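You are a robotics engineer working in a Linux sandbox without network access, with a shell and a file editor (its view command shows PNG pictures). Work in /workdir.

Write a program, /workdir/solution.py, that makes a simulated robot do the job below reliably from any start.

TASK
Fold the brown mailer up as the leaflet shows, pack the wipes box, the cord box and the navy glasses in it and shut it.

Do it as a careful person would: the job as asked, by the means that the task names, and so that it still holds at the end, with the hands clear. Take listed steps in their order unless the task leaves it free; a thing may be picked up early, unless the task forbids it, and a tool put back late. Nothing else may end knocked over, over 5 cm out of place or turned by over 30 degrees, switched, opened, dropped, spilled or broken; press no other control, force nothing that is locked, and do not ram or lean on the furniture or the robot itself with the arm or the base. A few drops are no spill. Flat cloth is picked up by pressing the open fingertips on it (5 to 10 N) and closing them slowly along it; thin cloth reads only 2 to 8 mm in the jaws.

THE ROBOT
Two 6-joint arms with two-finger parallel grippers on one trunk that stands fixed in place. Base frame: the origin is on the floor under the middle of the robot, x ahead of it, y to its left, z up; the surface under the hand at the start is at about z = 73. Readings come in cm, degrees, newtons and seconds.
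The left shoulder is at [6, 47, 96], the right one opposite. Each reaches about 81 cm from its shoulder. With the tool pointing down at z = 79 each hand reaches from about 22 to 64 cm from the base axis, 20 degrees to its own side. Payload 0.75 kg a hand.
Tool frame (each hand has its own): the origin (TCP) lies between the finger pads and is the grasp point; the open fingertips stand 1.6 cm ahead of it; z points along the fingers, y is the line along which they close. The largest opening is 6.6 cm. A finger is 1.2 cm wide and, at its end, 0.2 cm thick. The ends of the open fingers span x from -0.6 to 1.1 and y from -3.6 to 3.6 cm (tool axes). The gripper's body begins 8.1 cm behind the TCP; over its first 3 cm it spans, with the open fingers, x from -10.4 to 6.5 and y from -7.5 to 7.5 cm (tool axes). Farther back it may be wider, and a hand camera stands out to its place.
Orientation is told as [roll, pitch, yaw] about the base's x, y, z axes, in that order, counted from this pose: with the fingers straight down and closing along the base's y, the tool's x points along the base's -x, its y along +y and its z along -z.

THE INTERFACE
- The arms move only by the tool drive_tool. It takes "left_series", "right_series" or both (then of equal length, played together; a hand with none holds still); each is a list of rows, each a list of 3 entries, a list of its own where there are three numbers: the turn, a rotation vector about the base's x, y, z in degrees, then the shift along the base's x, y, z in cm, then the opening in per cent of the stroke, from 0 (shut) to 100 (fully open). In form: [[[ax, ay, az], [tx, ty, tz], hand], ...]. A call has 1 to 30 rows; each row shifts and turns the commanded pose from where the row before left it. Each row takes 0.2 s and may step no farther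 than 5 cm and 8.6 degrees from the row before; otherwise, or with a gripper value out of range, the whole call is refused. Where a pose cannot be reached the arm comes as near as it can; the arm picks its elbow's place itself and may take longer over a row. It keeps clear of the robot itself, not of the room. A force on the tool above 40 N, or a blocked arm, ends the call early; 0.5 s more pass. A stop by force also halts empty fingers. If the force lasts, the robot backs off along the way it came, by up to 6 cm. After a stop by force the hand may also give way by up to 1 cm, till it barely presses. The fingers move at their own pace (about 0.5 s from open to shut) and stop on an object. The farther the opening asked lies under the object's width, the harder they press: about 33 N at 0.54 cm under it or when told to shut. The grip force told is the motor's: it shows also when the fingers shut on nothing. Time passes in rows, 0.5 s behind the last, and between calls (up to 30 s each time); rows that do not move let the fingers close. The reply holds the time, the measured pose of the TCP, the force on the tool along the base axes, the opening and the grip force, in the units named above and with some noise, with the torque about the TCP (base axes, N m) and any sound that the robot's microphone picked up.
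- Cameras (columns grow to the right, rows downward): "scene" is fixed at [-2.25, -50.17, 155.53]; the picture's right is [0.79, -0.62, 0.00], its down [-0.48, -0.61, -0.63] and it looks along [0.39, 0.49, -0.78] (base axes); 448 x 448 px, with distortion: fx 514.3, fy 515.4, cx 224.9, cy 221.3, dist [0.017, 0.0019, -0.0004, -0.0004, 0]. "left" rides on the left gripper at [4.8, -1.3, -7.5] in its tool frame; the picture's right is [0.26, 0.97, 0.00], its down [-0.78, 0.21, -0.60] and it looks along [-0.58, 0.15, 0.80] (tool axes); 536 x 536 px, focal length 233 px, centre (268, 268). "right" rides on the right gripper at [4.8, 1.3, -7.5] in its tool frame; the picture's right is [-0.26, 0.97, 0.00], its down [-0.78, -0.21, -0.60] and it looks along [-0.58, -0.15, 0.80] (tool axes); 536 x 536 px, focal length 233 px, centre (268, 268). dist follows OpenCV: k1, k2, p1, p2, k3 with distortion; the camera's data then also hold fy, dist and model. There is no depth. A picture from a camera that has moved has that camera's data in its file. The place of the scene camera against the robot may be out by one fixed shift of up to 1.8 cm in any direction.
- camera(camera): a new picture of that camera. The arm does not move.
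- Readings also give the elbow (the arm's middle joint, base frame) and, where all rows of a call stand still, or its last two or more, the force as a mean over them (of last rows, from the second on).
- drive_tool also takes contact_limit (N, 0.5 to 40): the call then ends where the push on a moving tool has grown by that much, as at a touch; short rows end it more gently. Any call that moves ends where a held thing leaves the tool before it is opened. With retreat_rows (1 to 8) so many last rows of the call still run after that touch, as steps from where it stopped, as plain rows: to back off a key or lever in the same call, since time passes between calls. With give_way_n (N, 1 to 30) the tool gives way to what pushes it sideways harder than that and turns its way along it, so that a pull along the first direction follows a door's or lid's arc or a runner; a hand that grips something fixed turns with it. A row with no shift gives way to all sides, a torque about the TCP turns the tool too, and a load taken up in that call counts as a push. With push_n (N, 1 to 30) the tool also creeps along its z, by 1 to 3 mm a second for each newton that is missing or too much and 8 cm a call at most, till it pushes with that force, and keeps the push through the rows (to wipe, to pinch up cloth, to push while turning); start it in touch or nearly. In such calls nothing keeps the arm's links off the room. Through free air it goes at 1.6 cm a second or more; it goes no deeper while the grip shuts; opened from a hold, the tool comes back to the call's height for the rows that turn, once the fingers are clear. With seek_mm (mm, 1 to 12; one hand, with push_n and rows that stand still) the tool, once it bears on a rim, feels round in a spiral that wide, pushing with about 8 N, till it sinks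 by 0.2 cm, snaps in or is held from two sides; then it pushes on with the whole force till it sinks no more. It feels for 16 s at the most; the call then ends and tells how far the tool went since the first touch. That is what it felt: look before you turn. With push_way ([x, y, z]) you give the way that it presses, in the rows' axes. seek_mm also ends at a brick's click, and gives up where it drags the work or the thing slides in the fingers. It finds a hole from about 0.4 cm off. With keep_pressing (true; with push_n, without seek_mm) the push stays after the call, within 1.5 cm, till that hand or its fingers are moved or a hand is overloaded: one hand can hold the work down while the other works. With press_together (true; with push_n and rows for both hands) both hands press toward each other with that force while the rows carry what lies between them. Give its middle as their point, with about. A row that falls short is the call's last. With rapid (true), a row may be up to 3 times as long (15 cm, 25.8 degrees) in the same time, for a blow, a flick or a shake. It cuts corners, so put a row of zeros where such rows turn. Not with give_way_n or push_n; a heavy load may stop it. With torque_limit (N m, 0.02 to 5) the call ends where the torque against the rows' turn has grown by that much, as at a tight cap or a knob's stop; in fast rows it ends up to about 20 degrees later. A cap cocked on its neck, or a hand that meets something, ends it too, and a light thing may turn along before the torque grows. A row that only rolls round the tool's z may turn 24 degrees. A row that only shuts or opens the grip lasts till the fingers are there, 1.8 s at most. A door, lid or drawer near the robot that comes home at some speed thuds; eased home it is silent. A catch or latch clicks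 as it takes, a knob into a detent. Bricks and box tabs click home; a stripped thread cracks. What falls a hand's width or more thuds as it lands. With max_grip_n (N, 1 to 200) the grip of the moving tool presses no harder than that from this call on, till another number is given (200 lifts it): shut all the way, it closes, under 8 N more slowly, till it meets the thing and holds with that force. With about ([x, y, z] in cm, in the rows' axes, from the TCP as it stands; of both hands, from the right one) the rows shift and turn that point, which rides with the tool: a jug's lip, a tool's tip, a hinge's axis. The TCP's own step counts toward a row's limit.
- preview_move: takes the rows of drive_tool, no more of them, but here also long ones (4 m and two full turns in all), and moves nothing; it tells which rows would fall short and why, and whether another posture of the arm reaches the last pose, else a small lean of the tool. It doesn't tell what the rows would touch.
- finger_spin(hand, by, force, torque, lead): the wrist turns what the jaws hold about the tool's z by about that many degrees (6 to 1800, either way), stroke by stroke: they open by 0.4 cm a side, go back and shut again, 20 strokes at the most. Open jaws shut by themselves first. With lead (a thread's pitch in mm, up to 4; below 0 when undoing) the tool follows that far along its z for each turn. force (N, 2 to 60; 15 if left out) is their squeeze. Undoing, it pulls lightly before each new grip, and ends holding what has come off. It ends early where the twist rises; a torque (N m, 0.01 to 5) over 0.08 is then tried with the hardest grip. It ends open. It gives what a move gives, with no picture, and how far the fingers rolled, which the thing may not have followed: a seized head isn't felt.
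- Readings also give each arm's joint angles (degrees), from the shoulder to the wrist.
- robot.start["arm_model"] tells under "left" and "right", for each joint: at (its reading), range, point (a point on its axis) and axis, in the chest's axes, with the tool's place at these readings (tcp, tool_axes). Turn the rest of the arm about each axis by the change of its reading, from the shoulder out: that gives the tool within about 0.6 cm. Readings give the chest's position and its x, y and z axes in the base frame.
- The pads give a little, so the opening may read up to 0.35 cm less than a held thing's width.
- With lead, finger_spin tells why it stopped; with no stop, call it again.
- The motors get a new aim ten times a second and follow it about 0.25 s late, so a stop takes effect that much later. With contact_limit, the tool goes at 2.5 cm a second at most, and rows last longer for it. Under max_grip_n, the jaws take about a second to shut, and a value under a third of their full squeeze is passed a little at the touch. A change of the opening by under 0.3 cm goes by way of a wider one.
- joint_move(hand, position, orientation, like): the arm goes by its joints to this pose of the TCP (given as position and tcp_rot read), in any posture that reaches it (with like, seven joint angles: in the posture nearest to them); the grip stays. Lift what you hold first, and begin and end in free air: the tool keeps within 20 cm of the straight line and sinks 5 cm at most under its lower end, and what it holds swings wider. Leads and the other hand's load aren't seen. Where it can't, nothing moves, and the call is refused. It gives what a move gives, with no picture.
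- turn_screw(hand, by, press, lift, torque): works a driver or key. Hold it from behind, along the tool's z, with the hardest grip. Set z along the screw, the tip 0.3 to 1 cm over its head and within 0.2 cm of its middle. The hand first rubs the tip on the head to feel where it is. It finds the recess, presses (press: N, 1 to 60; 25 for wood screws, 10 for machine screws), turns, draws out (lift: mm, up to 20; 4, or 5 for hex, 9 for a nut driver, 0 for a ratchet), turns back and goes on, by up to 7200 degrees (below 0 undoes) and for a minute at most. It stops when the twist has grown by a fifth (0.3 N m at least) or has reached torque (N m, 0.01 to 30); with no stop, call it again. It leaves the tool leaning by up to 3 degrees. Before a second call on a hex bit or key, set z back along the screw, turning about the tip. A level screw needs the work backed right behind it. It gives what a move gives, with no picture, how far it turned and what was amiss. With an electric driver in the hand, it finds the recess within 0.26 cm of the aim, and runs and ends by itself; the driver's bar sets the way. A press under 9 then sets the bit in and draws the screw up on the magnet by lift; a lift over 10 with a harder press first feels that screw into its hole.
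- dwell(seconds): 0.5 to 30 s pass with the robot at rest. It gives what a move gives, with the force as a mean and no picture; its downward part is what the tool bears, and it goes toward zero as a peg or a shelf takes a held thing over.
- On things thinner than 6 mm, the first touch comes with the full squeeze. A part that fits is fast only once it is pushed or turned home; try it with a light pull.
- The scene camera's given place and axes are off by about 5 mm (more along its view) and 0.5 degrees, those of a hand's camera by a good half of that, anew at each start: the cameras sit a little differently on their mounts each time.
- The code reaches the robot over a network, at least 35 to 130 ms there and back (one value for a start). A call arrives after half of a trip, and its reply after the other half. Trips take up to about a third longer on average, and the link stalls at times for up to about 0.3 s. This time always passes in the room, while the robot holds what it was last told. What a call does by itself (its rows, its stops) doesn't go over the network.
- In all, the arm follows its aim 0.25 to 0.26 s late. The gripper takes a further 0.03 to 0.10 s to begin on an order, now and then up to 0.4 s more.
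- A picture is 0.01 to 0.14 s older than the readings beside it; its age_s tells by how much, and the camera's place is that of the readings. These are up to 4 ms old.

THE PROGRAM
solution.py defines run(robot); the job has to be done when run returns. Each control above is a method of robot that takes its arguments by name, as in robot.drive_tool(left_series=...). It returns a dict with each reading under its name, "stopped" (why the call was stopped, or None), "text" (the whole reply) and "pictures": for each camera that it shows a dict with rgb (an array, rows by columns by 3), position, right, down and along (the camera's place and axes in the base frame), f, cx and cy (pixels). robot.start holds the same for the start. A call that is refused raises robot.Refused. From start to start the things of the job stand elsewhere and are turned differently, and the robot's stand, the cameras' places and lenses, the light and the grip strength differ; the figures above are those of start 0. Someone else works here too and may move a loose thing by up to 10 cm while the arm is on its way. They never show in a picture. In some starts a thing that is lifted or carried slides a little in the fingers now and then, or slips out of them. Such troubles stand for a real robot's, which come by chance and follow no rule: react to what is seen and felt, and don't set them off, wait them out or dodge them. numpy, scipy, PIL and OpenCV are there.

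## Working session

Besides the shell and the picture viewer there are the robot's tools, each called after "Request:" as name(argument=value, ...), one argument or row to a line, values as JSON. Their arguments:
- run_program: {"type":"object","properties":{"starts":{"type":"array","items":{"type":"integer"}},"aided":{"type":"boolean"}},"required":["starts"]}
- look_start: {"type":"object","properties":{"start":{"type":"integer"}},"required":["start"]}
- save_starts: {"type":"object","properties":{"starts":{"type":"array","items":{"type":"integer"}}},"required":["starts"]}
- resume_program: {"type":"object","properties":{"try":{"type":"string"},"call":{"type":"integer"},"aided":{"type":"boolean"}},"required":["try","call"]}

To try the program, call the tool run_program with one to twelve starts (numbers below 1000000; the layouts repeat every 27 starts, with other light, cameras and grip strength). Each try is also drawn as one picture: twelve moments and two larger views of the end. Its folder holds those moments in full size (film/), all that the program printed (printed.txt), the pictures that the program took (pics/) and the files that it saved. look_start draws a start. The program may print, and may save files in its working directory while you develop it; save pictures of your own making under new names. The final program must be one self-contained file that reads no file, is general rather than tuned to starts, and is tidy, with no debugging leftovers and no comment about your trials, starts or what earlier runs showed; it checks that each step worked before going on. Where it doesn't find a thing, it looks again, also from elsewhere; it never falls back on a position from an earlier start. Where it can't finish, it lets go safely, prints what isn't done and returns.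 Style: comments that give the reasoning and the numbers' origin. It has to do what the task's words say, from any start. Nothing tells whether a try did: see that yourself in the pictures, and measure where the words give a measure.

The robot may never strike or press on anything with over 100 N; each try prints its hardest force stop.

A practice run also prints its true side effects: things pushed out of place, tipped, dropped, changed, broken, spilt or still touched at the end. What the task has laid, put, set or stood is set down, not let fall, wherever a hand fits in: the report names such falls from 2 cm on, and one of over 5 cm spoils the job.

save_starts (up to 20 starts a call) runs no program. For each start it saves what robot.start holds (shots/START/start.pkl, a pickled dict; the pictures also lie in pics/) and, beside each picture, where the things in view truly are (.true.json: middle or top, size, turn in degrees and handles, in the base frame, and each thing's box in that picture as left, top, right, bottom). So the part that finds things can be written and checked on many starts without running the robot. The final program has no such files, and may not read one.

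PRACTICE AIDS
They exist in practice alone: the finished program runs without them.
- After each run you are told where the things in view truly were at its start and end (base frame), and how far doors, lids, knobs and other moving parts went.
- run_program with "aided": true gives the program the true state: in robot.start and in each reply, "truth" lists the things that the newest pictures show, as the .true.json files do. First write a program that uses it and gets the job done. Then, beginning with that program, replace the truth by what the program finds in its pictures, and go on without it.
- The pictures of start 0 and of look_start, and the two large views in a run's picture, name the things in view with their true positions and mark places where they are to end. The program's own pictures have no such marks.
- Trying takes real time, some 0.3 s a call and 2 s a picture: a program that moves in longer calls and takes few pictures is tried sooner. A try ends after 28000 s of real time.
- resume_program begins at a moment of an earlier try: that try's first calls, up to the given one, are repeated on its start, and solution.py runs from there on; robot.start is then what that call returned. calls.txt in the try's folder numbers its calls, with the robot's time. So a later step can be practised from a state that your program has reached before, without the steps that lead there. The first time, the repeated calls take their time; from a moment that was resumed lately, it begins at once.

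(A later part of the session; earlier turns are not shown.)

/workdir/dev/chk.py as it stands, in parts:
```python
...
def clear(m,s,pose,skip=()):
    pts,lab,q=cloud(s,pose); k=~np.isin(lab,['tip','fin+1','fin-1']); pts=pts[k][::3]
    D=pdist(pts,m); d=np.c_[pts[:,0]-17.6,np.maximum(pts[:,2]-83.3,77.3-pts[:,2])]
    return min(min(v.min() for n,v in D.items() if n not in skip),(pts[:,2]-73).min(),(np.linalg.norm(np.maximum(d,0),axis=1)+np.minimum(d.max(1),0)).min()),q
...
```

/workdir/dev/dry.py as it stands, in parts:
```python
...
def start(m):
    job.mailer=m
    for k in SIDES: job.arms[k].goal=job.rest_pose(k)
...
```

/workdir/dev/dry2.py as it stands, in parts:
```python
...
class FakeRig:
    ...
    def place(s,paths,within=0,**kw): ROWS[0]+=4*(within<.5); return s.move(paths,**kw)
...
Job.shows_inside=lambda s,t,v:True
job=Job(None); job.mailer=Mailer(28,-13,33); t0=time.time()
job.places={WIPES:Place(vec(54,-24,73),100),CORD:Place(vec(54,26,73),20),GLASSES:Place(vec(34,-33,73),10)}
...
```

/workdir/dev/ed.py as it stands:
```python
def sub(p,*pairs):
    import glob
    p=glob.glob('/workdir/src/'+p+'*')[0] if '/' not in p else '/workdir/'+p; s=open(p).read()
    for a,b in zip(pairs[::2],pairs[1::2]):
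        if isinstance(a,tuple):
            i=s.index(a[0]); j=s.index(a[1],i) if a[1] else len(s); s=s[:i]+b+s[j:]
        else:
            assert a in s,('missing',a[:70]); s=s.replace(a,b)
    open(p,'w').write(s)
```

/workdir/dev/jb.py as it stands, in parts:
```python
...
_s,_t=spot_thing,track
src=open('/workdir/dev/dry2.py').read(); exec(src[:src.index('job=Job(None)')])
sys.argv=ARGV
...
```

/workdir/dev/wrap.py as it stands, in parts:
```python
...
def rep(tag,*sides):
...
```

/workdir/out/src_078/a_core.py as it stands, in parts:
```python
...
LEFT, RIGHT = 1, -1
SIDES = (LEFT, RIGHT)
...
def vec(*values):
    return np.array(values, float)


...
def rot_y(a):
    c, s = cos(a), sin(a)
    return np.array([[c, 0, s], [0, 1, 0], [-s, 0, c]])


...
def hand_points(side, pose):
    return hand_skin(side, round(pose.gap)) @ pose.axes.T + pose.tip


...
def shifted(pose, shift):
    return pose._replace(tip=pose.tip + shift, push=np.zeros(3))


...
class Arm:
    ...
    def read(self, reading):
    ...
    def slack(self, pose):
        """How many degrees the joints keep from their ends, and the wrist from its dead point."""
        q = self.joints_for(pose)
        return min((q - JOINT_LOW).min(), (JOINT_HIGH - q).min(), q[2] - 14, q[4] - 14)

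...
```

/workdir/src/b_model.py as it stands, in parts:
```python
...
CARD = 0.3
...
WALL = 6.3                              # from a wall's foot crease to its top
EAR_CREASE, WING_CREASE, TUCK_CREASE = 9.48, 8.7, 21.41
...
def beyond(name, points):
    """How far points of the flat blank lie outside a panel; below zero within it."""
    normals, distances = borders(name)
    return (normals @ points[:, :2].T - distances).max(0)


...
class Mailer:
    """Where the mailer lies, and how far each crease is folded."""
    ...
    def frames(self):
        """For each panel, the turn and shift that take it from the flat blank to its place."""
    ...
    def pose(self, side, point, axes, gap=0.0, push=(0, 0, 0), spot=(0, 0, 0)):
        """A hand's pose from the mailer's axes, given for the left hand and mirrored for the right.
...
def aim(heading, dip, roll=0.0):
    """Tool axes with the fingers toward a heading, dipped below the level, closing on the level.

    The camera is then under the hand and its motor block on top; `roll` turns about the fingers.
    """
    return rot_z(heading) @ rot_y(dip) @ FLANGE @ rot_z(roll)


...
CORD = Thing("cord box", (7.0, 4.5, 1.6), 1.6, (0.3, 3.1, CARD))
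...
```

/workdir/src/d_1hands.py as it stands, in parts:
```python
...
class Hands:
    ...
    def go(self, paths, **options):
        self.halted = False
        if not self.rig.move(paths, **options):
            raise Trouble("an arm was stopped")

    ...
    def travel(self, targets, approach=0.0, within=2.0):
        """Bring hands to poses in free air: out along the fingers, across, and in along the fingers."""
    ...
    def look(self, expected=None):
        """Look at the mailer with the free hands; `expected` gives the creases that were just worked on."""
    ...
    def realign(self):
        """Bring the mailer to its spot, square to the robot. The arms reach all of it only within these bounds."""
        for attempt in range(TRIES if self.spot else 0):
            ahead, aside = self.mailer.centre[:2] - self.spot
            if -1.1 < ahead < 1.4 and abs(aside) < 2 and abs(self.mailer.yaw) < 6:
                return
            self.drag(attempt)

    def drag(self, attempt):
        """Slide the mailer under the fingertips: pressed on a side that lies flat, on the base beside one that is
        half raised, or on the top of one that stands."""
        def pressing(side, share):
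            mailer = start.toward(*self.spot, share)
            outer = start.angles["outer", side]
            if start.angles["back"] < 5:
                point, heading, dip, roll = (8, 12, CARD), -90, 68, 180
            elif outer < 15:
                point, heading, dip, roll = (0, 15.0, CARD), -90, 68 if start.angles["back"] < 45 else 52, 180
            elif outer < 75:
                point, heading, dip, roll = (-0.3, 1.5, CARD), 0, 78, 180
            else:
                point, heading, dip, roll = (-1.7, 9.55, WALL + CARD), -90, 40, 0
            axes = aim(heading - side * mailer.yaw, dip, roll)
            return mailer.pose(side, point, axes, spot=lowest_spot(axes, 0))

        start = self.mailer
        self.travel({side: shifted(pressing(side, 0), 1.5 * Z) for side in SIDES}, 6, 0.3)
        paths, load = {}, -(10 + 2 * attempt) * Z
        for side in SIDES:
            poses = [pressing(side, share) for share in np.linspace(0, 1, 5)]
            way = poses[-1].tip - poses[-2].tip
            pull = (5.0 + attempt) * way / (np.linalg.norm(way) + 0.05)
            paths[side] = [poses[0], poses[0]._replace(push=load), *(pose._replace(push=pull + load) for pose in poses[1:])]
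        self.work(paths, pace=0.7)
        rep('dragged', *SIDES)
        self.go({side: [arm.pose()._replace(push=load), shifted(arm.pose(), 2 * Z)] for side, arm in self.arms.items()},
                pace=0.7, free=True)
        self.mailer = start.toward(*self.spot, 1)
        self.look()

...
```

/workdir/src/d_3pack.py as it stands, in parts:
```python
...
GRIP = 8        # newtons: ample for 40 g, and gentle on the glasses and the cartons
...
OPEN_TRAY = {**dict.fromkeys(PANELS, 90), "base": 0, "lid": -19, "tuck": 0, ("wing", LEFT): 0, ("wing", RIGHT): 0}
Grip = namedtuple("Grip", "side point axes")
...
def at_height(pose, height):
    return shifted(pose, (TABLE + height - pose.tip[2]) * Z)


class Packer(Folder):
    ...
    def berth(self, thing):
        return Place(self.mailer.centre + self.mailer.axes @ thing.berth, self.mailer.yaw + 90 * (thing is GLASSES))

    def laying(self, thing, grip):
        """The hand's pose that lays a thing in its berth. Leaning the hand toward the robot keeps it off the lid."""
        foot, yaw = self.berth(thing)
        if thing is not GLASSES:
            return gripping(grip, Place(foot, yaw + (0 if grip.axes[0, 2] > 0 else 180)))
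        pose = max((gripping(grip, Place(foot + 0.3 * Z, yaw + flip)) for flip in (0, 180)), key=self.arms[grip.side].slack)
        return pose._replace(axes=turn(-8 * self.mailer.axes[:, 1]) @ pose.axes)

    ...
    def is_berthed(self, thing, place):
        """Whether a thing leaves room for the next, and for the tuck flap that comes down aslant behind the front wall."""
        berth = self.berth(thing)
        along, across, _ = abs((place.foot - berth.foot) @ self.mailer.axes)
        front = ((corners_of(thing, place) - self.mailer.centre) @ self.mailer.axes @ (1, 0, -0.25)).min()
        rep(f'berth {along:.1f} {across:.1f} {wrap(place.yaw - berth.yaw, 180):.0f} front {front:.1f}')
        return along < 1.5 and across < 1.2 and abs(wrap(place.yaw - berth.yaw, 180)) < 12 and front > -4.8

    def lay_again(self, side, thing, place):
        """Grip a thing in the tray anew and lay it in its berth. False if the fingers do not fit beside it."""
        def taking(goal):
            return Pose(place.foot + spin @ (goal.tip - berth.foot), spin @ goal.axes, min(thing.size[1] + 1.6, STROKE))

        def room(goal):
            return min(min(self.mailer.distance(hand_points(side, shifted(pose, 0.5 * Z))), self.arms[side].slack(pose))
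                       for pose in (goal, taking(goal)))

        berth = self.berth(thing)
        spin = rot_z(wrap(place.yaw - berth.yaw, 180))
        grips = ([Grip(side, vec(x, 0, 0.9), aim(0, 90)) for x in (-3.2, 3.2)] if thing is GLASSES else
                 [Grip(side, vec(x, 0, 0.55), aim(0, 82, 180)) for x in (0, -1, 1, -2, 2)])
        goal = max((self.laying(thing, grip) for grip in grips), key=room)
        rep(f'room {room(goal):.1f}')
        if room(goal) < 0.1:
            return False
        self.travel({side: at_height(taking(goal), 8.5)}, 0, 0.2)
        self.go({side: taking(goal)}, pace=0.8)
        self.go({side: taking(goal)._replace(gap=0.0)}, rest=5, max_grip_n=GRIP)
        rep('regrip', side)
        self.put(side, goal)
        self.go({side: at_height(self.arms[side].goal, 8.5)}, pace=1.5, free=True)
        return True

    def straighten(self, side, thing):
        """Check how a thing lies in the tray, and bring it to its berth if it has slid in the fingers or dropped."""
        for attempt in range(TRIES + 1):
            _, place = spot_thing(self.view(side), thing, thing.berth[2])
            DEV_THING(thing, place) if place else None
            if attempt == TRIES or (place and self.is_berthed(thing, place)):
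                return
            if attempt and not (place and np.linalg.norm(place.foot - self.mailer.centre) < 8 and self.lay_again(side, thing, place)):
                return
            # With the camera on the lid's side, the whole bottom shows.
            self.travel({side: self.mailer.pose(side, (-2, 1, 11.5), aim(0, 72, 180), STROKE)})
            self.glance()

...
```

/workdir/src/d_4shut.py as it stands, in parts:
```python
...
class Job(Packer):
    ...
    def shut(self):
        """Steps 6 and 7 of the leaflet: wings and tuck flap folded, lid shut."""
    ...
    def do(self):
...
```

Request:
resume_program(
  try="runs/078_start49",
  call=471,
  aided=true,
)

```text
start 49: the program ran to its end; ended at 971 s after 28 calls; force stops 0; side effects: none; picture: runs/081_start49/film.png
truly, at the start (base frame, cm): brown mailer middle [32.2, 3.0, 73.1], turned -88.0 degrees; wipes box middle [45.3, -19.0, 73.8], turned 71.0 degrees; brown mailer inside top [32.6, 3.0, 73.3], turned -88.0 degrees; cord box middle [54.5, 27.9, 73.8], turned 144.0 degrees; navy glasses middle [37.5, -29.1, 74.3], turned -8.0 degrees; brown mailer left back ear middle [39.9, 15.1, 73.1], turned to 0.0 degrees (shut 90.0, open 0.0); brown mailer left outer wall middle [31.7, 16.0, 73.1], turned to -0.0 degrees (shut 90.0, open 0.0); brown mailer left wall top middle [31.5, 19.5, 73.1], turned to -0.0 degrees (shut 90.0, open 0.0); brown mailer left inner wall middle [31.4, 22.9, 73.1], turned to -0.0 degrees (shut 90.0, open 0.0); brown mailer left lid wing middle [48.2, 14.7, 73.1], turned to 0.0 degrees (shut 90.0, open 0.0); brown mailer back wall middle [40.5, 3.3, 73.1], turned to -0.0 degrees (shut 90.0, open 0.0); brown mailer left front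 ear middle [23.6, 14.4, 73.1], turned to -0.0 degrees (shut 90.0, open 0.0); brown mailer lid middle [48.6, 3.7, 73.1], turned to -0.0 degrees (shut 90.0, open 0.0); brown mailer right wall top middle [32.9, -13.5, 73.1], turned to -0.0 degrees (shut 90.0, open 0.0); brown mailer right outer wall middle [32.8, -10.0, 73.1], turned to -0.0 degrees (shut 90.0, open 0.0); brown mailer right inner wall middle [33.0, -16.9, 73.1], turned to -0.0 degrees (shut 90.0, open 0.0)
truly, at the end (base frame, cm): brown mailer middle [41.2, 1.2, 73.1], turned -90.0 degrees; wipes box middle [41.5, -2.0, 74.1], turned 0.0 degrees; brown mailer inside top [41.6, 1.2, 73.3], turned -90.0 degrees; cord box middle [41.3, 4.5, 74.1], turned -180.0 degrees; navy glasses middle [37.5, -29.1, 74.3], turned -8.0 degrees; brown mailer lid middle [48.3, 1.2, 84.1], turned to -18.7 degrees (shut 90.0, open 0.0); brown mailer front wall middle [35.9, 1.2, 76.3], turned to 87.5 degrees (shut 90.0, open 0.0); brown mailer left wall top middle [41.2, 10.7, 79.4], turned to 93.1 degrees (shut 90.0, open 0.0); brown mailer right wall top middle [41.2, -8.3, 79.4], turned to 94.7 degrees (shut 90.0, open 0.0); brown mailer back wall middle [46.4, 1.2, 76.3], turned to 88.3 degrees (shut 90.0, open 0.0); brown mailer left front ear middle [38.2, 10.7, 76.2], turned to 89.4 degrees (shut 90.0, open 0.0); brown mailer left inner wall middle [41.2, 10.3, 76.3], turned to 86.3 degrees (shut 90.0, open 0.0); brown mailer tuck flap middle [51.0, 1.2, 91.4], turned to -0.9 degrees (shut 90.0, open 0.0); brown mailer left outer wall middle [41.2, 11.1, 76.3], turned to 89.6 degrees (shut 90.0, open 0.0); brown mailer left lid wing middle [48.3, 12.2, 84.1], turned to 0.9 degrees (shut 90.0, open 0.0); brown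 mailer left back ear middle [44.2, 10.7, 76.2], turned to 89.4 degrees (shut 90.0, open 0.0)
truly, parts that move: brown mailer left back ear turns from 90 (shut) to 0 (open) degrees: 0 at the start, 0 to 89.4 on the way, 89.4 at the end; brown mailer left outer wall turns from 90 (shut) to 0 (open) degrees: -0 at the start, -0 to 89.6 on the way, 89.6 at the end; brown mailer left wall top turns from 90 (shut) to 0 (open) degrees: -0 at the start, -0 to 93.1 on the way, 93.1 at the end; brown mailer left inner wall turns from 90 (shut) to 0 (open) degrees: -0 at the start, -0 to 86.3 on the way, 86.3 at the end; brown mailer left lid wing turns from 90 (shut) to 0 (open) degrees: 0 at the start, 0 to 0.9 on the way, 0.9 at the end; brown mailer back wall turns from 90 (shut) to 0 (open) degrees: -0 at the start, -0 to 88.3 on the way, 88.3 at the end; brown mailer left front ear turns from 90 (shut) to 0 (open) degrees: -0 at the start, -0 to 89.4 on the way, 89.4 at the end; brown mailer lid turns from 90 (shut) to 0 (open) degrees: -0 at the start, -18.7 to -0 on the way, -18.7 at the end
END 970s real 58s;
```

```bash
cd /workdir; ./r 81_49 . 50 200
```

```text
  472 cord box at [35.2 -0.8] 44 err [-1.3  -3.83] 43
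472 berth 3.6 4.3 44 front -7.8: | M(38.6,0.5,0.7) f=88 b=88 l=-19 beL=89 feL=89 oL=90 tL=93 iL=86 beR=89 feR=89 oR=90 tR=95 iR=85
475 look fit0.88 err(-0.1,0.0,-1) tR-5 iR+5: |
  476 cord box at [35.8  2.8] 2 err [-0.7  -0.23] 1
476 berth 3.0 0.8 2 front -6.7: |
476 room 0.1: |
480 regrip: l p[-1.7 1.8 1.7] e[-0. -0.6 0.9] F[-1 0 10] g4.45 |
481 set: l p[1. 2.7 1.7] e[-0.3 -0.4 0.8] F[-5 4 12] g4.41 | M(41.2,1.0,-0.4)
486 look fit0.90 err(-0.2,0.0,-0) tR-5 iR+5: |
  487 cord box at [39.8  3.4] 178 err [-0.    0.08] -2
487 berth 1.6 0.7 -1 front -5.3: |
487 room 0.4: |
492 regrip: l p[-0.9 1.9 1.6] e[0.4 -0.5 0.7] F[1 0 4] g4.41 | M(41.3,0.9,-0.4)
493 set: l p[0.7 3. 1.6] e[0.4 -0.1 0.7] F[-3 5 6] g4.41 |
498 look fit0.92 err(-0.1,0.0,-1) tR-5 iR+5: |
  499 cord box at [41.4  4.2] 0 err [-0.11  0.09] 0
499 berth 0.2 0.3 1 front -3.9: |
499 END: |
```

```bash
cd /workdir && for f in runs/07[5-8]*/rep.txt; do awk -v f=$f '/== /{s=$3} /dragged/{ if (s !~ /lift_lid|tip_blank/) print substr(f,6,11), s}' $f ; done | uniq -c
cat > dev/s35.py <<'EOF'
import sys
sys.argv=['x','0']
src=open('/workdir/dev/dry2.py').read(); exec(src[:src.index('job=Job(None)')])
DEV_ROUTE=lambda l:0
for x,y,yaw in [(35,0,0),(43,0,0),(35,7,8),(35,7,-8),(42,7,8),(42,7,-8),(42,-7,8),(42,-7,-8),(35,-7,8),(35,-7,-8),(38.5,10,0),(38.5,-10,0),(38.5,0,15),(38.5,0,-15)]:
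    LO.clear(); FX.clear()
    job=Job(None); job.mailer=Mailer(x,y,yaw,OPEN_TRAY); job.spot=(x,y); job.realign=lambda:0; job.look(); job.shut()
    print(x,y,yaw,*[f'{k[:14]} {v[0]} {v[1]};' for k,v in LO.items()],max(v[0] for v in FX.values()))
job=Job(None)
for dip in (60,66,72,80):
  print(dip,[round(min(job.arms[k].slack(Mailer(x,y,yaw).pose(k,(-1,9.48,4.5),aim(0,dip,180))) for k in SIDES)) for x in (33,38,44) for y in (0,7,11) for yaw in (-10,10)])
EOF
python3 dev/s35.py
```

```text
      1 075_start27 raise_front(1,)
      1 075_start28 fold_ear(-1,
      1 075_start28 pack('wipes
      1 075_start30 fold_ear(1,
      1 075_start31 raise_back(1,)
      1 075_start31 fold_ear(-1,
      1 075_start33 fold_ear(1,
      1 075_start34 fold_ear(-1,
      1 075_start37 fold_ear(-1,
      1 075_start38 fold_ear(-1,
      1 076_start29 fold_ear(-1,
      1 076_start30 fold_ear(1,
      1 076_start32 fold_ear(1,
      1 076_start34 fold_ear(-1,
      1 076_start35 fold_ear(-1,
      1 076_start36 fold_ear(-1,
      2 076_start36 pack('navy
      1 076_start37 fold_ear(-1,
      1 076_start38 fold_ear(-1,
      2 076_start38 pack('cord
      1 076_start39 fold_ear(1,
      1 076_start41 fold_ear(-1,
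      1 078_start36 fold_ear(-1,
      1 078_start40 fold_ear(1,
      1 078_start42 fold_ear(-1,
      1 078_start43 fold_ear(-1,
      1 078_start44 fold_ear(-1,
      8 078_start44 pack('navy
      1 078_start45 fold_ear(1,
      1 078_start47 fold_ear(-1,
      1 078_start48 fold_ear(-1,
      1 078_start49 fold_ear(-1,
35 0 0 48.1
43 0 0 54.5
35 7 8 48.1
35 7 -8 fold_wing(-1,  -3 r4; 49.9
42 7 8 fold_wing(-1,  -5 r2; 54.4
42 7 -8 fold_wing(-1,  0 r4; 55.8
42 -7 8 54.4
SWING shut_lid(-1,) 0 62
42 -7 -8 crease_tuck(-1 -5 l2; fold_wing(1, F -5 l2; 55.8
35 -7 8 shut_lid(-1,)  -2 rw; 48.1
SWING shut_lid(-1,) 0 77
35 -7 -8 49.9
38.5 10 0 51.6
SWING shut_lid(-1,) 0 65
38.5 -10 0 shut_lid(-1,)  -1 rw; 51.6
38.5 0 15 54.0
38.5 0 -15 fold_wing(-1,  -5 r2; 55.3
60 [18, 18, 11, 26, 8, 22, 17, 17, 9, 24, 6, 20, 17, 17, 9, 23, 5, 17]
66 [19, 19, 12, 24, 7, 19, 20, 20, 12, 23, 7, 19, 22, 22, 13, 22, 9, 15]
72 [23, 23, 15, 23, 10, 19, 24, 24, 16, 24, 12, 20, 28, 28, 19, 20, 11, 12]
80 [29, 29, 22, 25, 18, 21, 33, 33, 24, 24, 17, 16, 27, 27, 17, 16, 8, 5]
```

```bash
cd /workdir && cat > /tmp/e.py <<'EOF'
exec(open('/workdir/dev/ed.py').read())
sub('d_3','''        rep('regrip', side)
''','''        rep('regrip', side)
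        self.go({side: shifted(self.arms[side].goal, Z)})
''','Grip(side, vec(x, 0, 0.55), aim(0, 82, 180))','Grip(side, vec(x, 0, 0.9), aim(0, 82, 180))','hand_points(side, shifted(pose, 0.5 * Z))), self','hand_points(side, pose)), self')
sub('d_1','''"""Slide the mailer under the fingertips: pressed on a side that lies flat, on the base beside one that is
        half raised, or on the top of one that stands."""''','''"""Slide the mailer by the fingertips: pressed on a side that lies flat, or on the base beside one that is
        half raised, or shut on one that stands."""''',
'(-1.7, 9.55, WALL + CARD), -90, 40, 0','(-1, EAR_CREASE, 4.3), 0, 66, 180',
'''        self.travel({side: shifted(pressing(side, 0), 1.5 * Z) for side in SIDES}, 6, 0.3)
''','''        gaps = {side: 3.0 * (start.angles["outer", side] >= 75) for side in SIDES}
        self.travel({side: shifted(pressing(side, 0), 1.5 * Z)._replace(gap=gaps[side]) for side in SIDES}, 6, 0.3)
''',
'''        self.go({side: [arm.pose()._replace(push=load), shifted(arm.pose(), 2 * Z)] for side, arm in self.arms.items()},
                pace=0.7, free=True)
''','''        ends = {side: arm.pose()._replace(gap=gaps[side], push=load) for side, arm in self.arms.items()}
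        self.go({side: [end, end, shifted(end, 2 * Z)] for side, end in ends.items()}, pace=0.7, free=True)
''')
EOF
python3 /tmp/e.py; cat > dev/e55.py <<'EOF'
def main(job,resumed):
    if not resumed: return job.do()
    job.straighten(LEFT,CORD)
    job.spot=(41.5,4); job.realign()
    job.spot=(38.5,0); job.realign()
EOF
./mk e55 78_49 471
```

```text
(no output)
```

Request:
resume_program(
  try="runs/078_start49",
  call=471,
  aided=true,
)

```text
start 49: the program ran to its end; ended at 986 s after 27 calls; force stops 0; side effects: none; picture: runs/082_start49/film.png
truly, at the start (base frame, cm): brown mailer middle [32.2, 3.0, 73.1], turned -88.0 degrees; wipes box middle [45.3, -19.0, 73.8], turned 71.0 degrees; brown mailer inside top [32.6, 3.0, 73.3], turned -88.0 degrees; cord box middle [54.5, 27.9, 73.8], turned 144.0 degrees; navy glasses middle [37.5, -29.1, 74.3], turned -8.0 degrees; brown mailer left back ear middle [39.9, 15.1, 73.1], turned to 0.0 degrees (shut 90.0, open 0.0); brown mailer left outer wall middle [31.7, 16.0, 73.1], turned to -0.0 degrees (shut 90.0, open 0.0); brown mailer left wall top middle [31.5, 19.5, 73.1], turned to -0.0 degrees (shut 90.0, open 0.0); brown mailer left inner wall middle [31.4, 22.9, 73.1], turned to -0.0 degrees (shut 90.0, open 0.0); brown mailer left lid wing middle [48.2, 14.7, 73.1], turned to 0.0 degrees (shut 90.0, open 0.0); brown mailer back wall middle [40.5, 3.3, 73.1], turned to -0.0 degrees (shut 90.0, open 0.0); brown mailer left front ear middle [23.6, 14.4, 73.1], turned to -0.0 degrees (shut 90.0, open 0.0); brown mailer lid middle [48.6, 3.7, 73.1], turned to -0.0 degrees (shut 90.0, open 0.0); brown mailer right wall top middle [32.9, -13.5, 73.1], turned to -0.0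 degrees (shut 90.0, open 0.0); brown mailer right outer wall middle [32.8, -10.0, 73.1], turned to -0.0 degrees (shut 90.0, open 0.0); brown mailer right inner wall middle [33.0, -16.9, 73.1], turned to -0.0 degrees (shut 90.0, open 0.0)
truly, at the end (base frame, cm): brown mailer middle [39.0, -0.1, 73.1], turned -90.0 degrees; wipes box middle [39.2, -3.0, 74.1], turned 1.0 degrees; brown mailer inside top [39.4, -0.1, 73.3], turned -90.0 degrees; cord box middle [37.6, 2.8, 74.1], turned 180.0 degrees; navy glasses middle [37.5, -29.1, 74.3], turned -8.0 degrees; brown mailer right lid wing middle [46.0, -11.1, 84.1], turned to 0.1 degrees (shut 90.0, open 0.0); brown mailer left lid wing middle [46.1, 10.9, 84.1], turned to 0.9 degrees (shut 90.0, open 0.0); brown mailer right wall top middle [39.0, -9.6, 79.4], turned to 91.9 degrees (shut 90.0, open 0.0); brown mailer left wall top middle [39.0, 9.4, 79.4], turned to 92.5 degrees (shut 90.0, open 0.0); brown mailer tuck flap middle [48.8, -0.1, 91.4], turned to -0.9 degrees (shut 90.0, open 0.0); brown mailer right outer wall middle [39.0, -10.0, 76.3], turned to 89.5 degrees (shut 90.0, open 0.0); brown mailer right inner wall middle [39.0, -9.2, 76.4], turned to 87.5 degrees (shut 90.0, open 0.0); brown mailer right back ear middle [41.9, -9.6, 76.2], turned to 89.4 degrees (shut 90.0, open 0.0); brown mailer right front ear middle [35.9, -9.6, 76.2], turned to 89.4 degrees (shut 90.0, open 0.0); brown mailer left outer wall middle [39.0, 9.7, 76.3], turned to 89.5 degrees (shut 90.0, open 0.0); brown mailer left inner wall middle [39.0, 9.0, 76.4], turned to 86.9 degrees (shut 90.0, open 0.0)
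truly, parts that move: brown mailer left back ear turns from 90 (shut) to 0 (open) degrees: 0 at the start, 0 to 90 on the way, 89.4 at the end; brown mailer left outer wall turns from 90 (shut) to 0 (open) degrees: -0 at the start, -0 to 90.4 on the way, 89.5 at the end; brown mailer left wall top turns from 90 (shut) to 0 (open) degrees: -0 at the start, -0 to 93.5 on the way, 92.5 at the end; brown mailer left inner wall turns from 90 (shut) to 0 (open) degrees: -0 at the start, -0 to 86.9 on the way, 86.9 at the end; brown mailer left lid wing turns from 90 (shut) to 0 (open) degrees: 0 at the start, 0 to 0.9 on the way, 0.9 at the end; brown mailer back wall turns from 90 (shut) to 0 (open) degrees: -0 at the start, -0 to 88.3 on the way, 88.3 at the end; brown mailer left front ear turns from 90 (shut) to 0 (open) degrees: -0 at the start, -0 to 90 on the way, 89.4 at the end; brown mailer lid turns from 90 (shut) to 0 (open) degrees: -0 at the start, -18.8 to -0 on the way, -18.8 at the end
END 986s real 76s;
```

```bash
cd /workdir; ./r 82_49 . 50 200
```

```text
  472 cord box at [35.2 -0.8] 44 err [-1.3  -3.83] 43
472 berth 3.6 4.3 44 front -7.8: | M(38.6,0.5,0.7) f=88 b=88 l=-19 beL=89 feL=89 oL=90 tL=93 iL=86 beR=89 feR=89 oR=90 tR=95 iR=85
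475 look fit0.87 err(-0.0,0.0,-1) tR-5 iR+5: |
  476 cord box at [35.8  2.8] 2 err [-0.7  -0.23] 1
476 berth 3.0 0.8 2 front -6.8: |
476 room -0.0: |
  route risk 28 right
480 dragged: l p[2.6 12.8 5.6] e[0.4 -0.1 1.3] F[-2 -4 14] g0.86 r p[2.7 -6. 5.2] e[0.6 0. 0.9] F[-8 -9 20] g0.9 | M(42.0,4.0,1.6) iR=86
487 look fit0.87 err(-0.1,-0.1,-0) : | M(41.9,4.4,0.7) tR=92
491 dragged: l p[-3.1 5.3 5.2] e[1. 0.1 0.8] F[1 9 18] g0.9 r p[-3.5 -13.5 5.6] e[0.8 0.1 1.2] F[6 6 15] g0.9 | M(39.4,0.2,-0.4)
498 look fit0.85 err(-0.2,-0.1,-0) : | M(39.2,-0.5,-0.2)
498 END: |
```

```bash
cd /workdir && cat > dev/s36.py <<'EOF'
import sys
sys.argv=['x','0']
src=open('/workdir/dev/dry2.py').read(); exec(src[:src.index('job=Job(None)')])
m=Mailer(38.5,0,0,{**OPEN_TRAY,'front':89,'back':88})
def worst(p):
    P=hand_points(1,p); o=[]
    for name,(axes,origin) in m.frames.items():
        flat=(P-origin)@axes; o.append((round(np.hypot(np.maximum(beyond(name,flat),0),flat[:,2]-.15).min()-.15,1),str(name)[:6]))
    return '%.1f %s'%min(o)
for dip in (76,80,84,88):
    print(dip,[worst(m.pose(1,(u,2.5,1.2),aim(0,dip,180),6.1)) for u in (-2,-1.5,-1,-.5,0,1,2,2.5)])
for lean in (0,4,8,12):
    print(lean,[worst(m.pose(1,(u,3.2,3.1),rot_y(-lean)@aim(-90,90),6.3)) for u in (-1.5,-1,-.5,0,.4,1,1.5)])
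EOF
python3 dev/s36.py
```

```text
76 ['0.2 front', '-0.1 front', '0.3 front', '0.6 front', "0.8 ('inne", "0.8 ('inne", '0.7 lid', '0.2 lid']
80 ['-0.1 front', '0.2 front', '0.7 front', '0.8 base', '0.8 base', '0.8 base', '-0.1 lid', '0.0 lid']
84 ['0.2 front', '0.6 front', '0.8 base', '0.8 base', '0.8 base', '0.1 lid', '-0.0 lid', '-0.1 lid']
88 ['0.6 front', '0.9 base', '0.9 base', '0.8 lid', '0.3 lid', '-0.1 lid', '0.0 lid', '-0.1 lid']
0 ['0.2 front', '0.0 front', '0.5 front', '0.1 lid', '-0.0 lid', '-0.1 lid', '-0.1 lid']
4 ['0.3 front', '-0.1 front', '0.2 front', '0.1 front', '0.2 front', '-0.1 lid', '-0.1 back']
8 ['0.1 front', '-0.1 front', '-0.1 front', '0.1 front', '-0.1 front', '0.2 lid', '-0.0 back']
12 ['-0.1 front', '0.0 front', '0.1 front', '0.1 front', '-0.1 front', '0.3 front', '0.2 back']
```

```bash
cd /workdir && cat > /tmp/e.py <<'EOF'
exec(open('/workdir/dev/ed.py').read())
sub('d_3',('        def room(goal):','        berth = self.berth(thing)\n        spin'),'',
'aim(0, 82, 180)) for x in (0, -1, 1, -2, 2)])','aim(0, 80, 180)) for x in np.linspace(-2, 2, 9)])',
('        goal = max((self.laying(thing, grip) for grip in grips), key=room)','        self.go({side: shifted(self.arms[side].goal, Z)})'),
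'''        # The fingers are wedges, and fit between the walls only near the middle.
        goal = min((self.laying(thing, grip) for grip in grips),
                   key=lambda pose: np.linalg.norm((pose.tip + taking(pose).tip) / 2 - self.mailer.centre))
        start = taking(goal)
        tips = start.tip + np.outer((-0.5, 0.5), start.gap * start.axes[:, 1])
        if (abs((tips - self.mailer.centre) @ self.mailer.axes)[:, :2] > (4.0, 7.4)).any():
            return False
        self.travel({side: at_height(start, 8.5)}, 0, 0.2)
        self.go({side: start}, pace=0.8)
        self.go({side: start._replace(gap=0.0)}, rest=5, max_grip_n=GRIP)
        rep('regrip', side)
''',
'''not (place and np.linalg.norm(place.foot - self.mailer.centre) < 8 and self.lay_again(side, thing, place))''','not (place and self.lay_again(side, thing, place))',
'''        if (abs((tips''','''        if self.arms[side].slack(start) < 2 or (abs((tips''')
EOF
python3 /tmp/e.py; sed -n '/def lay_again/,/def shows_inside/p' src/d_3pack.py; python3 dev/dry2.py 0; ./mk e52; rm -rf out/src_083; cp -r src out/src_083
```

```text
    def lay_again(self, side, thing, place):
        """Grip a thing in the tray anew and lay it in its berth. False if the fingers do not fit beside it."""
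        def taking(goal):
            return Pose(place.foot + spin @ (goal.tip - berth.foot), spin @ goal.axes, min(thing.size[1] + 1.6, STROKE))

        berth = self.berth(thing)
        spin = rot_z(wrap(place.yaw - berth.yaw, 180))
        grips = ([Grip(side, vec(x, 0, 0.9), aim(0, 90)) for x in (-3.2, 3.2)] if thing is GLASSES else
                 [Grip(side, vec(x, 0, 0.9), aim(0, 80, 180)) for x in np.linspace(-2, 2, 9)])
        # The fingers are wedges, and fit between the walls only near the middle.
        goal = min((self.laying(thing, grip) for grip in grips),
                   key=lambda pose: np.linalg.norm((pose.tip + taking(pose).tip) / 2 - self.mailer.centre))
        start = taking(goal)
        tips = start.tip + np.outer((-0.5, 0.5), start.gap * start.axes[:, 1])
        if self.arms[side].slack(start) < 2 or (abs((tips - self.mailer.centre) @ self.mailer.axes)[:, :2] > (4.0, 7.4)).any():
            return False
        self.travel({side: at_height(start, 8.5)}, 0, 0.2)
        self.go({side: start}, pace=0.8)
        self.go({side: start._replace(gap=0.0)}, rest=5, max_grip_n=GRIP)
        rep('regrip', side)
        self.go({side: shifted(self.arms[side].goal, Z)})
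        self.put(side, goal)
        self.go({side: at_height(self.arms[side].goal, 8.5)}, pace=1.5, free=True)
        return True

    def straighten(self, side, thing):
        """Check how a thing lies in the tray, and bring it to its berth if it has slid in the fingers or dropped."""
        for attempt in range(TRIES + 1):
            _, place = spot_thing(self.view(side), thing, thing.berth[2])
            DEV_THING(thing, place) if place else None
            if attempt == TRIES or (place and self.is_berthed(thing, place)):
                return
            if attempt and not (place and self.lay_again(side, thing, place)):
                return
            # With the camera on the lid's side, the whole bottom shows.
            self.travel({side: self.mailer.pose(side, (-2, 1, 11.5), aim(0, 72, 180), STROKE)})
            self.glance()

    def shows_inside(self, thing, views):
slack lift_lid(1,) 0 -1 lw [15.  8.  6.]
fx raise_back(1,) 0 56.9 [59. 17. 78.]; tip_blank(1,) 0 56.7 [62. 11. 84.]; crease_back(1,) 0 59.4 [64. 18. 82.]; press_back(1,) 0 55.0 [62. 32. 87.]; fold_ear(-1, 'back') 0 54.6 [ 59. -17.  81.]; fold_ear(1, 'back') 0 55.0 [59. 18. 81.]; pack('wipes box',) 0 57.3 [ 58. -22.  74.]; pack('cord box',) 0 55.3 [56. 23. 74.];
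sim s 956.8000000000001 cpu 3.2913689613342285
```

Request:
run_program(
  starts=[36,44,49,50,51,52,53,54,55,56,57,58],
  aided=true,
)

```text
start 36: the program ran to its end; ended at 1168 s after 572 calls; force stops 0; side effects: none; picture: runs/083_start36/film.png
truly, at the start (base frame, cm): brown mailer middle [33.6, 11.9, 73.1], turned -87.0 degrees; wipes box middle [62.7, -22.3, 73.8], turned 90.0 degrees; brown mailer inside top [34.0, 11.9, 73.3], turned -87.0 degrees; cord box middle [46.2, 36.0, 73.8], turned -56.0 degrees; navy glasses middle [46.8, -15.2, 74.3], turned 19.0 degrees; brown mailer left back ear middle [41.1, 24.1, 73.1], turned to 0.0 degrees (shut 90.0, open 0.0); brown mailer left wall top middle [32.7, 28.3, 73.1], turned to -0.0 degrees (shut 90.0, open 0.0); brown mailer left inner wall middle [32.5, 31.7, 73.1], turned to -0.0 degrees (shut 90.0, open 0.0); brown mailer left outer wall middle [32.9, 24.9, 73.1], turned to -0.0 degrees (shut 90.0, open 0.0); brown mailer left lid wing middle [49.4, 23.8, 73.1], turned to 0.0 degrees (shut 90.0, open 0.0); brown mailer right inner wall middle [34.7, -8.0, 73.1], turned to -0.0 degrees (shut 90.0, open 0.0); brown mailer right front ear middle [26.1, -0.3, 73.1], turned to -0.0 degrees (shut 90.0, open 0.0); brown mailer right wall top middle [34.5, -4.6, 73.1], turned to -0.0 degrees (shut 90.0, open 0.0); brown mailer right outer wall middle [34.3, -1.1, 73.1], turned to -0.0 degrees (shut 90.0, open 0.0); brown mailer left front ear middle [24.8, 23.2, 73.1], turned to -0.0 degrees (shut 90.0, open 0.0); brown mailer back wall middle [41.9, 12.3, 73.1], turned to -0.0 degrees (shut 90.0, open 0.0)
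truly, at the end (base frame, cm): brown mailer left wall top middle [38.3, 14.1, 79.4], turned to 94.8 degrees (shut 90.0, open 0.0); brown mailer right wall top middle [39.6, -4.8, 79.4], turned to 93.3 degrees (shut 90.0, open 0.0); brown mailer left outer wall middle [38.3, 14.5, 76.3], turned to 89.6 degrees (shut 90.0, open 0.0); brown mailer left lid wing middle [38.5, 13.1, 76.9], turned to 95.0 degrees (shut 90.0, open 0.0); brown mailer right outer wall middle [39.6, -5.2, 76.3], turned to 89.6 degrees (shut 90.0, open 0.0); brown mailer right front ear middle [36.5, -5.1, 76.3], turned to 89.5 degrees (shut 90.0, open 0.0); brown mailer left inner wall middle [38.3, 13.8, 76.3], turned to 84.6 degrees (shut 90.0, open 0.0); brown mailer right lid wing middle [39.7, -3.5, 77.0], turned to 102.9 degrees (shut 90.0, open 0.0); brown mailer right inner wall middle [39.6, -4.5, 76.3], turned to 86.0 degrees (shut 90.0, open 0.0); brown mailer left front ear middle [35.1, 13.9, 76.3], turned to 89.5 degrees (shut 90.0, open 0.0); brown mailer lid middle [39.0, 4.7, 79.2], turned to 91.4 degrees (shut 90.0, open 0.0); brown mailer back wall middle [44.0, 5.0, 76.3], turned to 91.2 degrees (shut 90.0, open 0.0); brown mailer tuck flap middle [34.1, 4.3, 76.2], turned to 88.0 degrees (shut 90.0, open 0.0); brown mailer front wall middle [33.5, 4.3, 76.3], turned to 85.0 degrees (shut 90.0, open 0.0); sun stick middle [31.3, -36.5, 74.2], turned -94.0 degrees; orange sunglasses middle [39.6, -39.9, 73.9], turned -87.0 degrees
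truly, parts that move: brown mailer left back ear turns from 90 (shut) to 0 (open) degrees: 0 at the start, -75.8 to 161.4 on the way, 89.5 at the end; brown mailer left wall top turns from 90 (shut) to 0 (open) degrees: -0 at the start, -0.3 to 99.1 on the way, 94.8 at the end; brown mailer left inner wall turns from 90 (shut) to 0 (open) degrees: -0 at the start, -0.1 to 110.2 on the way, 84.6 at the end; brown mailer left outer wall turns from 90 (shut) to 0 (open) degrees: -0 at the start, -0.1 to 90.3 on the way, 89.6 at the end; brown mailer left lid wing turns from 90 (shut) to 0 (open) degrees: 0 at the start, 0 to 172 on the way, 95 at the end; brown mailer right inner wall turns from 90 (shut) to 0 (open) degrees: -0 at the start, -0.4 to 109.5 on the way, 86 at the end; brown mailer right front ear turns from 90 (shut) to 0 (open) degrees: -0 at the start, -76.7 to 172 on the way, 89.5 at the end; brown mailer right wall top turns from 90 (shut) to 0 (open) degrees: -0 at the start, -1.1 to 98.8 on the way, 93.3 at the end
END 1168s real 1831s; move_aside('wipes box')) 1

start 44: the program ran to its end; ended at 1192 s after 583 calls; force stops 0; side effects: none; picture: runs/083_start44/film.png
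truly, at the start (base frame, cm): brown mailer middle [23.3, 1.8, 73.1], turned -82.0 degrees; wipes box middle [43.7, -27.0, 73.8], turned 149.0 degrees; brown mailer inside top [23.7, 1.9, 73.3], turned -82.0 degrees; cord box middle [48.7, 18.2, 73.8], turned -164.0 degrees; navy glasses middle [28.1, -29.1, 74.3], turned 24.0 degrees; blue tray middle [44.5, -50.0, 74.7], turned -90.0 degrees; navy glasses left temple middle [28.2, -28.1, 73.2], turned to 85.0 degrees (shut 85.0, open 0.0); navy glasses right temple middle [27.3, -28.5, 73.8], turned to 87.6 degrees (shut 88.0, open 0.0); orange sunglasses middle [29.6, -49.9, 73.9], turned -87.0 degrees; brown mailer back wall middle [31.6, 3.0, 73.1], turned to -0.0 degrees (shut 90.0, open 0.0); brown mailer left back ear middle [29.7, 14.6, 73.1], turned to 0.0 degrees (shut 90.0, open 0.0); brown mailer lid middle [39.6, 4.2, 73.1], turned to -0.0 degrees (shut 90.0, open 0.0); brown mailer left outer wall middle [21.5, 14.7, 73.1], turned to -0.0 degrees (shut 90.0, open 0.0); brown mailer front wall middle [15.2, 0.6, 73.1], turned to -0.0 degrees (shut 90.0, open 0.0); brown mailer right back ear middle [33.1, -8.7, 73.1], turned to 0.0 degrees (shut 90.0, open 0.0); brown mailer left lid wing middle [38.0, 15.0, 73.1], turned to 0.0 degrees (shut 90.0, open 0.0)
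truly, at the end (base frame, cm): brown mailer left wall top middle [39.8, 13.6, 79.4], turned to 94.9 degrees (shut 90.0, open 0.0); brown mailer right wall top middle [39.7, -5.5, 79.4], turned to 94.0 degrees (shut 90.0, open 0.0); brown mailer left outer wall middle [39.8, 13.9, 76.3], turned to 89.6 degrees (shut 90.0, open 0.0); brown mailer right outer wall middle [39.7, -5.8, 76.3], turned to 89.6 degrees (shut 90.0, open 0.0); brown mailer left lid wing middle [39.9, 12.5, 76.9], turned to 97.3 degrees (shut 90.0, open 0.0); brown mailer right lid wing middle [39.8, -4.1, 77.0], turned to 103.0 degrees (shut 90.0, open 0.0); brown mailer left inner wall middle [39.8, 13.2, 76.3], turned to 84.4 degrees (shut 90.0, open 0.0); brown mailer left front ear middle [36.7, 13.6, 76.3], turned to 89.4 degrees (shut 90.0, open 0.0); brown mailer right inner wall middle [39.7, -5.1, 76.3], turned to 85.4 degrees (shut 90.0, open 0.0); brown mailer right front ear middle [36.5, -5.4, 76.3], turned to 89.4 degrees (shut 90.0, open 0.0); brown mailer lid middle [39.8, 4.0, 79.2], turned to 91.4 degrees (shut 90.0, open 0.0); brown mailer tuck flap middle [34.8, 4.1, 76.2], turned to 88.0 degrees (shut 90.0, open 0.0); brown mailer front wall middle [34.3, 4.1, 76.3], turned to 85.1 degrees (shut 90.0, open 0.0); brown mailer back wall middle [44.8, 4.0, 76.3], turned to 91.2 degrees (shut 90.0, open 0.0); leaflet middle [71.2, -4.6, 86.3], turned -89.0 degrees; blue tray middle [44.5, -50.0, 74.7], turned -90.0 degrees
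truly, parts that move: navy glasses left temple turns from 85 (shut) to 0 (open) degrees: 85 at the start, 84.7 to 85 on the way, 85 at the end; navy glasses right temple turns from 88 (shut) to 0 (open) degrees: 87.6 at the start, 87.4 to 87.7 on the way, 87.6 at the end; brown mailer back wall turns from 90 (shut) to 0 (open) degrees: -0 at the start, -0 to 161.9 on the way, 91.2 at the end; brown mailer left back ear turns from 90 (shut) to 0 (open) degrees: 0 at the start, -75.5 to 159.2 on the way, 89.5 at the end; brown mailer lid turns from 90 (shut) to 0 (open) degrees: -0 at the start, -47.3 to 91.5 on the way, 91.4 at the end; brown mailer left outer wall turns from 90 (shut) to 0 (open) degrees: -0 at the start, -0.1 to 90.3 on the way, 89.6 at the end; brown mailer front wall turns from 90 (shut) to 0 (open) degrees: -0 at the start, -0 to 160.5 on the way, 85.1 at the end; brown mailer right back ear turns from 90 (shut) to 0 (open) degrees: 0 at the start, -75.5 to 162.6 on the way, 89.5 at the end
END 1192s real 1893s;

start 49: the program ran to its end; ended at 1287 s after 653 calls; force stops 1, the hardest at 40 N; side effects: none; picture: runs/083_start49/film.png
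truly, at the start (base frame, cm): brown mailer middle [32.2, 3.0, 73.1], turned -88.0 degrees; wipes box middle [45.3, -19.0, 73.8], turned 71.0 degrees; brown mailer inside top [32.6, 3.0, 73.3], turned -88.0 degrees; cord box middle [54.5, 27.9, 73.8], turned 144.0 degrees; navy glasses middle [37.5, -29.1, 74.3], turned -8.0 degrees; brown mailer left back ear middle [39.9, 15.1, 73.1], turned to 0.0 degrees (shut 90.0, open 0.0); brown mailer left outer wall middle [31.7, 16.0, 73.1], turned to -0.0 degrees (shut 90.0, open 0.0); brown mailer left wall top middle [31.5, 19.5, 73.1], turned to -0.0 degrees (shut 90.0, open 0.0); brown mailer left inner wall middle [31.4, 22.9, 73.1], turned to -0.0 degrees (shut 90.0, open 0.0); brown mailer left lid wing middle [48.2, 14.7, 73.1], turned to 0.0 degrees (shut 90.0, open 0.0); brown mailer back wall middle [40.5, 3.3, 73.1], turned to -0.0 degrees (shut 90.0, open 0.0); brown mailer left front ear middle [23.6, 14.4, 73.1], turned to -0.0 degrees (shut 90.0, open 0.0); brown mailer lid middle [48.6, 3.7, 73.1], turned to -0.0 degrees (shut 90.0, open 0.0); brown mailer right wall top middle [32.9, -13.5, 73.1], turned to -0.0 degrees (shut 90.0, open 0.0); brown mailer right outer wall middle [32.8, -10.0, 73.1], turned to -0.0 degrees (shut 90.0, open 0.0); brown mailer right inner wall middle [33.0, -16.9, 73.1], turned to -0.0 degrees (shut 90.0, open 0.0)
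truly, at the end (base frame, cm): brown mailer middle [38.8, 2.5, 73.2], turned -83.0 degrees; cord box middle [38.4, 5.7, 74.1], turned 7.0 degrees; brown mailer right wall top middle [40.0, -6.9, 79.4], turned to 93.8 degrees (shut 90.0, open 0.0); brown mailer left wall top middle [37.7, 12.0, 79.4], turned to 94.9 degrees (shut 90.0, open 0.0); brown mailer right lid wing middle [39.7, -5.8, 77.4], turned to 98.6 degrees (shut 90.0, open 0.0); brown mailer right outer wall middle [40.0, -7.3, 76.3], turned to 89.6 degrees (shut 90.0, open 0.0); brown mailer left lid wing middle [38.0, 9.2, 78.6], turned to 151.1 degrees (shut 90.0, open 0.0); brown mailer left outer wall middle [37.6, 12.3, 76.3], turned to 89.6 degrees (shut 90.0, open 0.0); brown mailer lid middle [38.8, 2.5, 79.7], turned to 85.6 degrees (shut 90.0, open 0.0); brown mailer tuck flap middle [33.9, 1.9, 77.2], turned to 93.6 degrees (shut 90.0, open 0.0); brown mailer front wall middle [33.6, 1.9, 76.3], turned to 88.2 degrees (shut 90.0, open 0.0); brown mailer back wall middle [43.9, 3.1, 76.3], turned to 91.2 degrees (shut 90.0, open 0.0); sun stick middle [26.3, -41.5, 74.2], turned -94.0 degrees; orange sunglasses middle [34.6, -44.9, 73.9], turned -87.0 degrees; blue tray middle [49.5, -45.0, 74.7], turned -90.0 degrees; leaflet middle [74.3, -0.4, 86.3], turned -96.0 degrees
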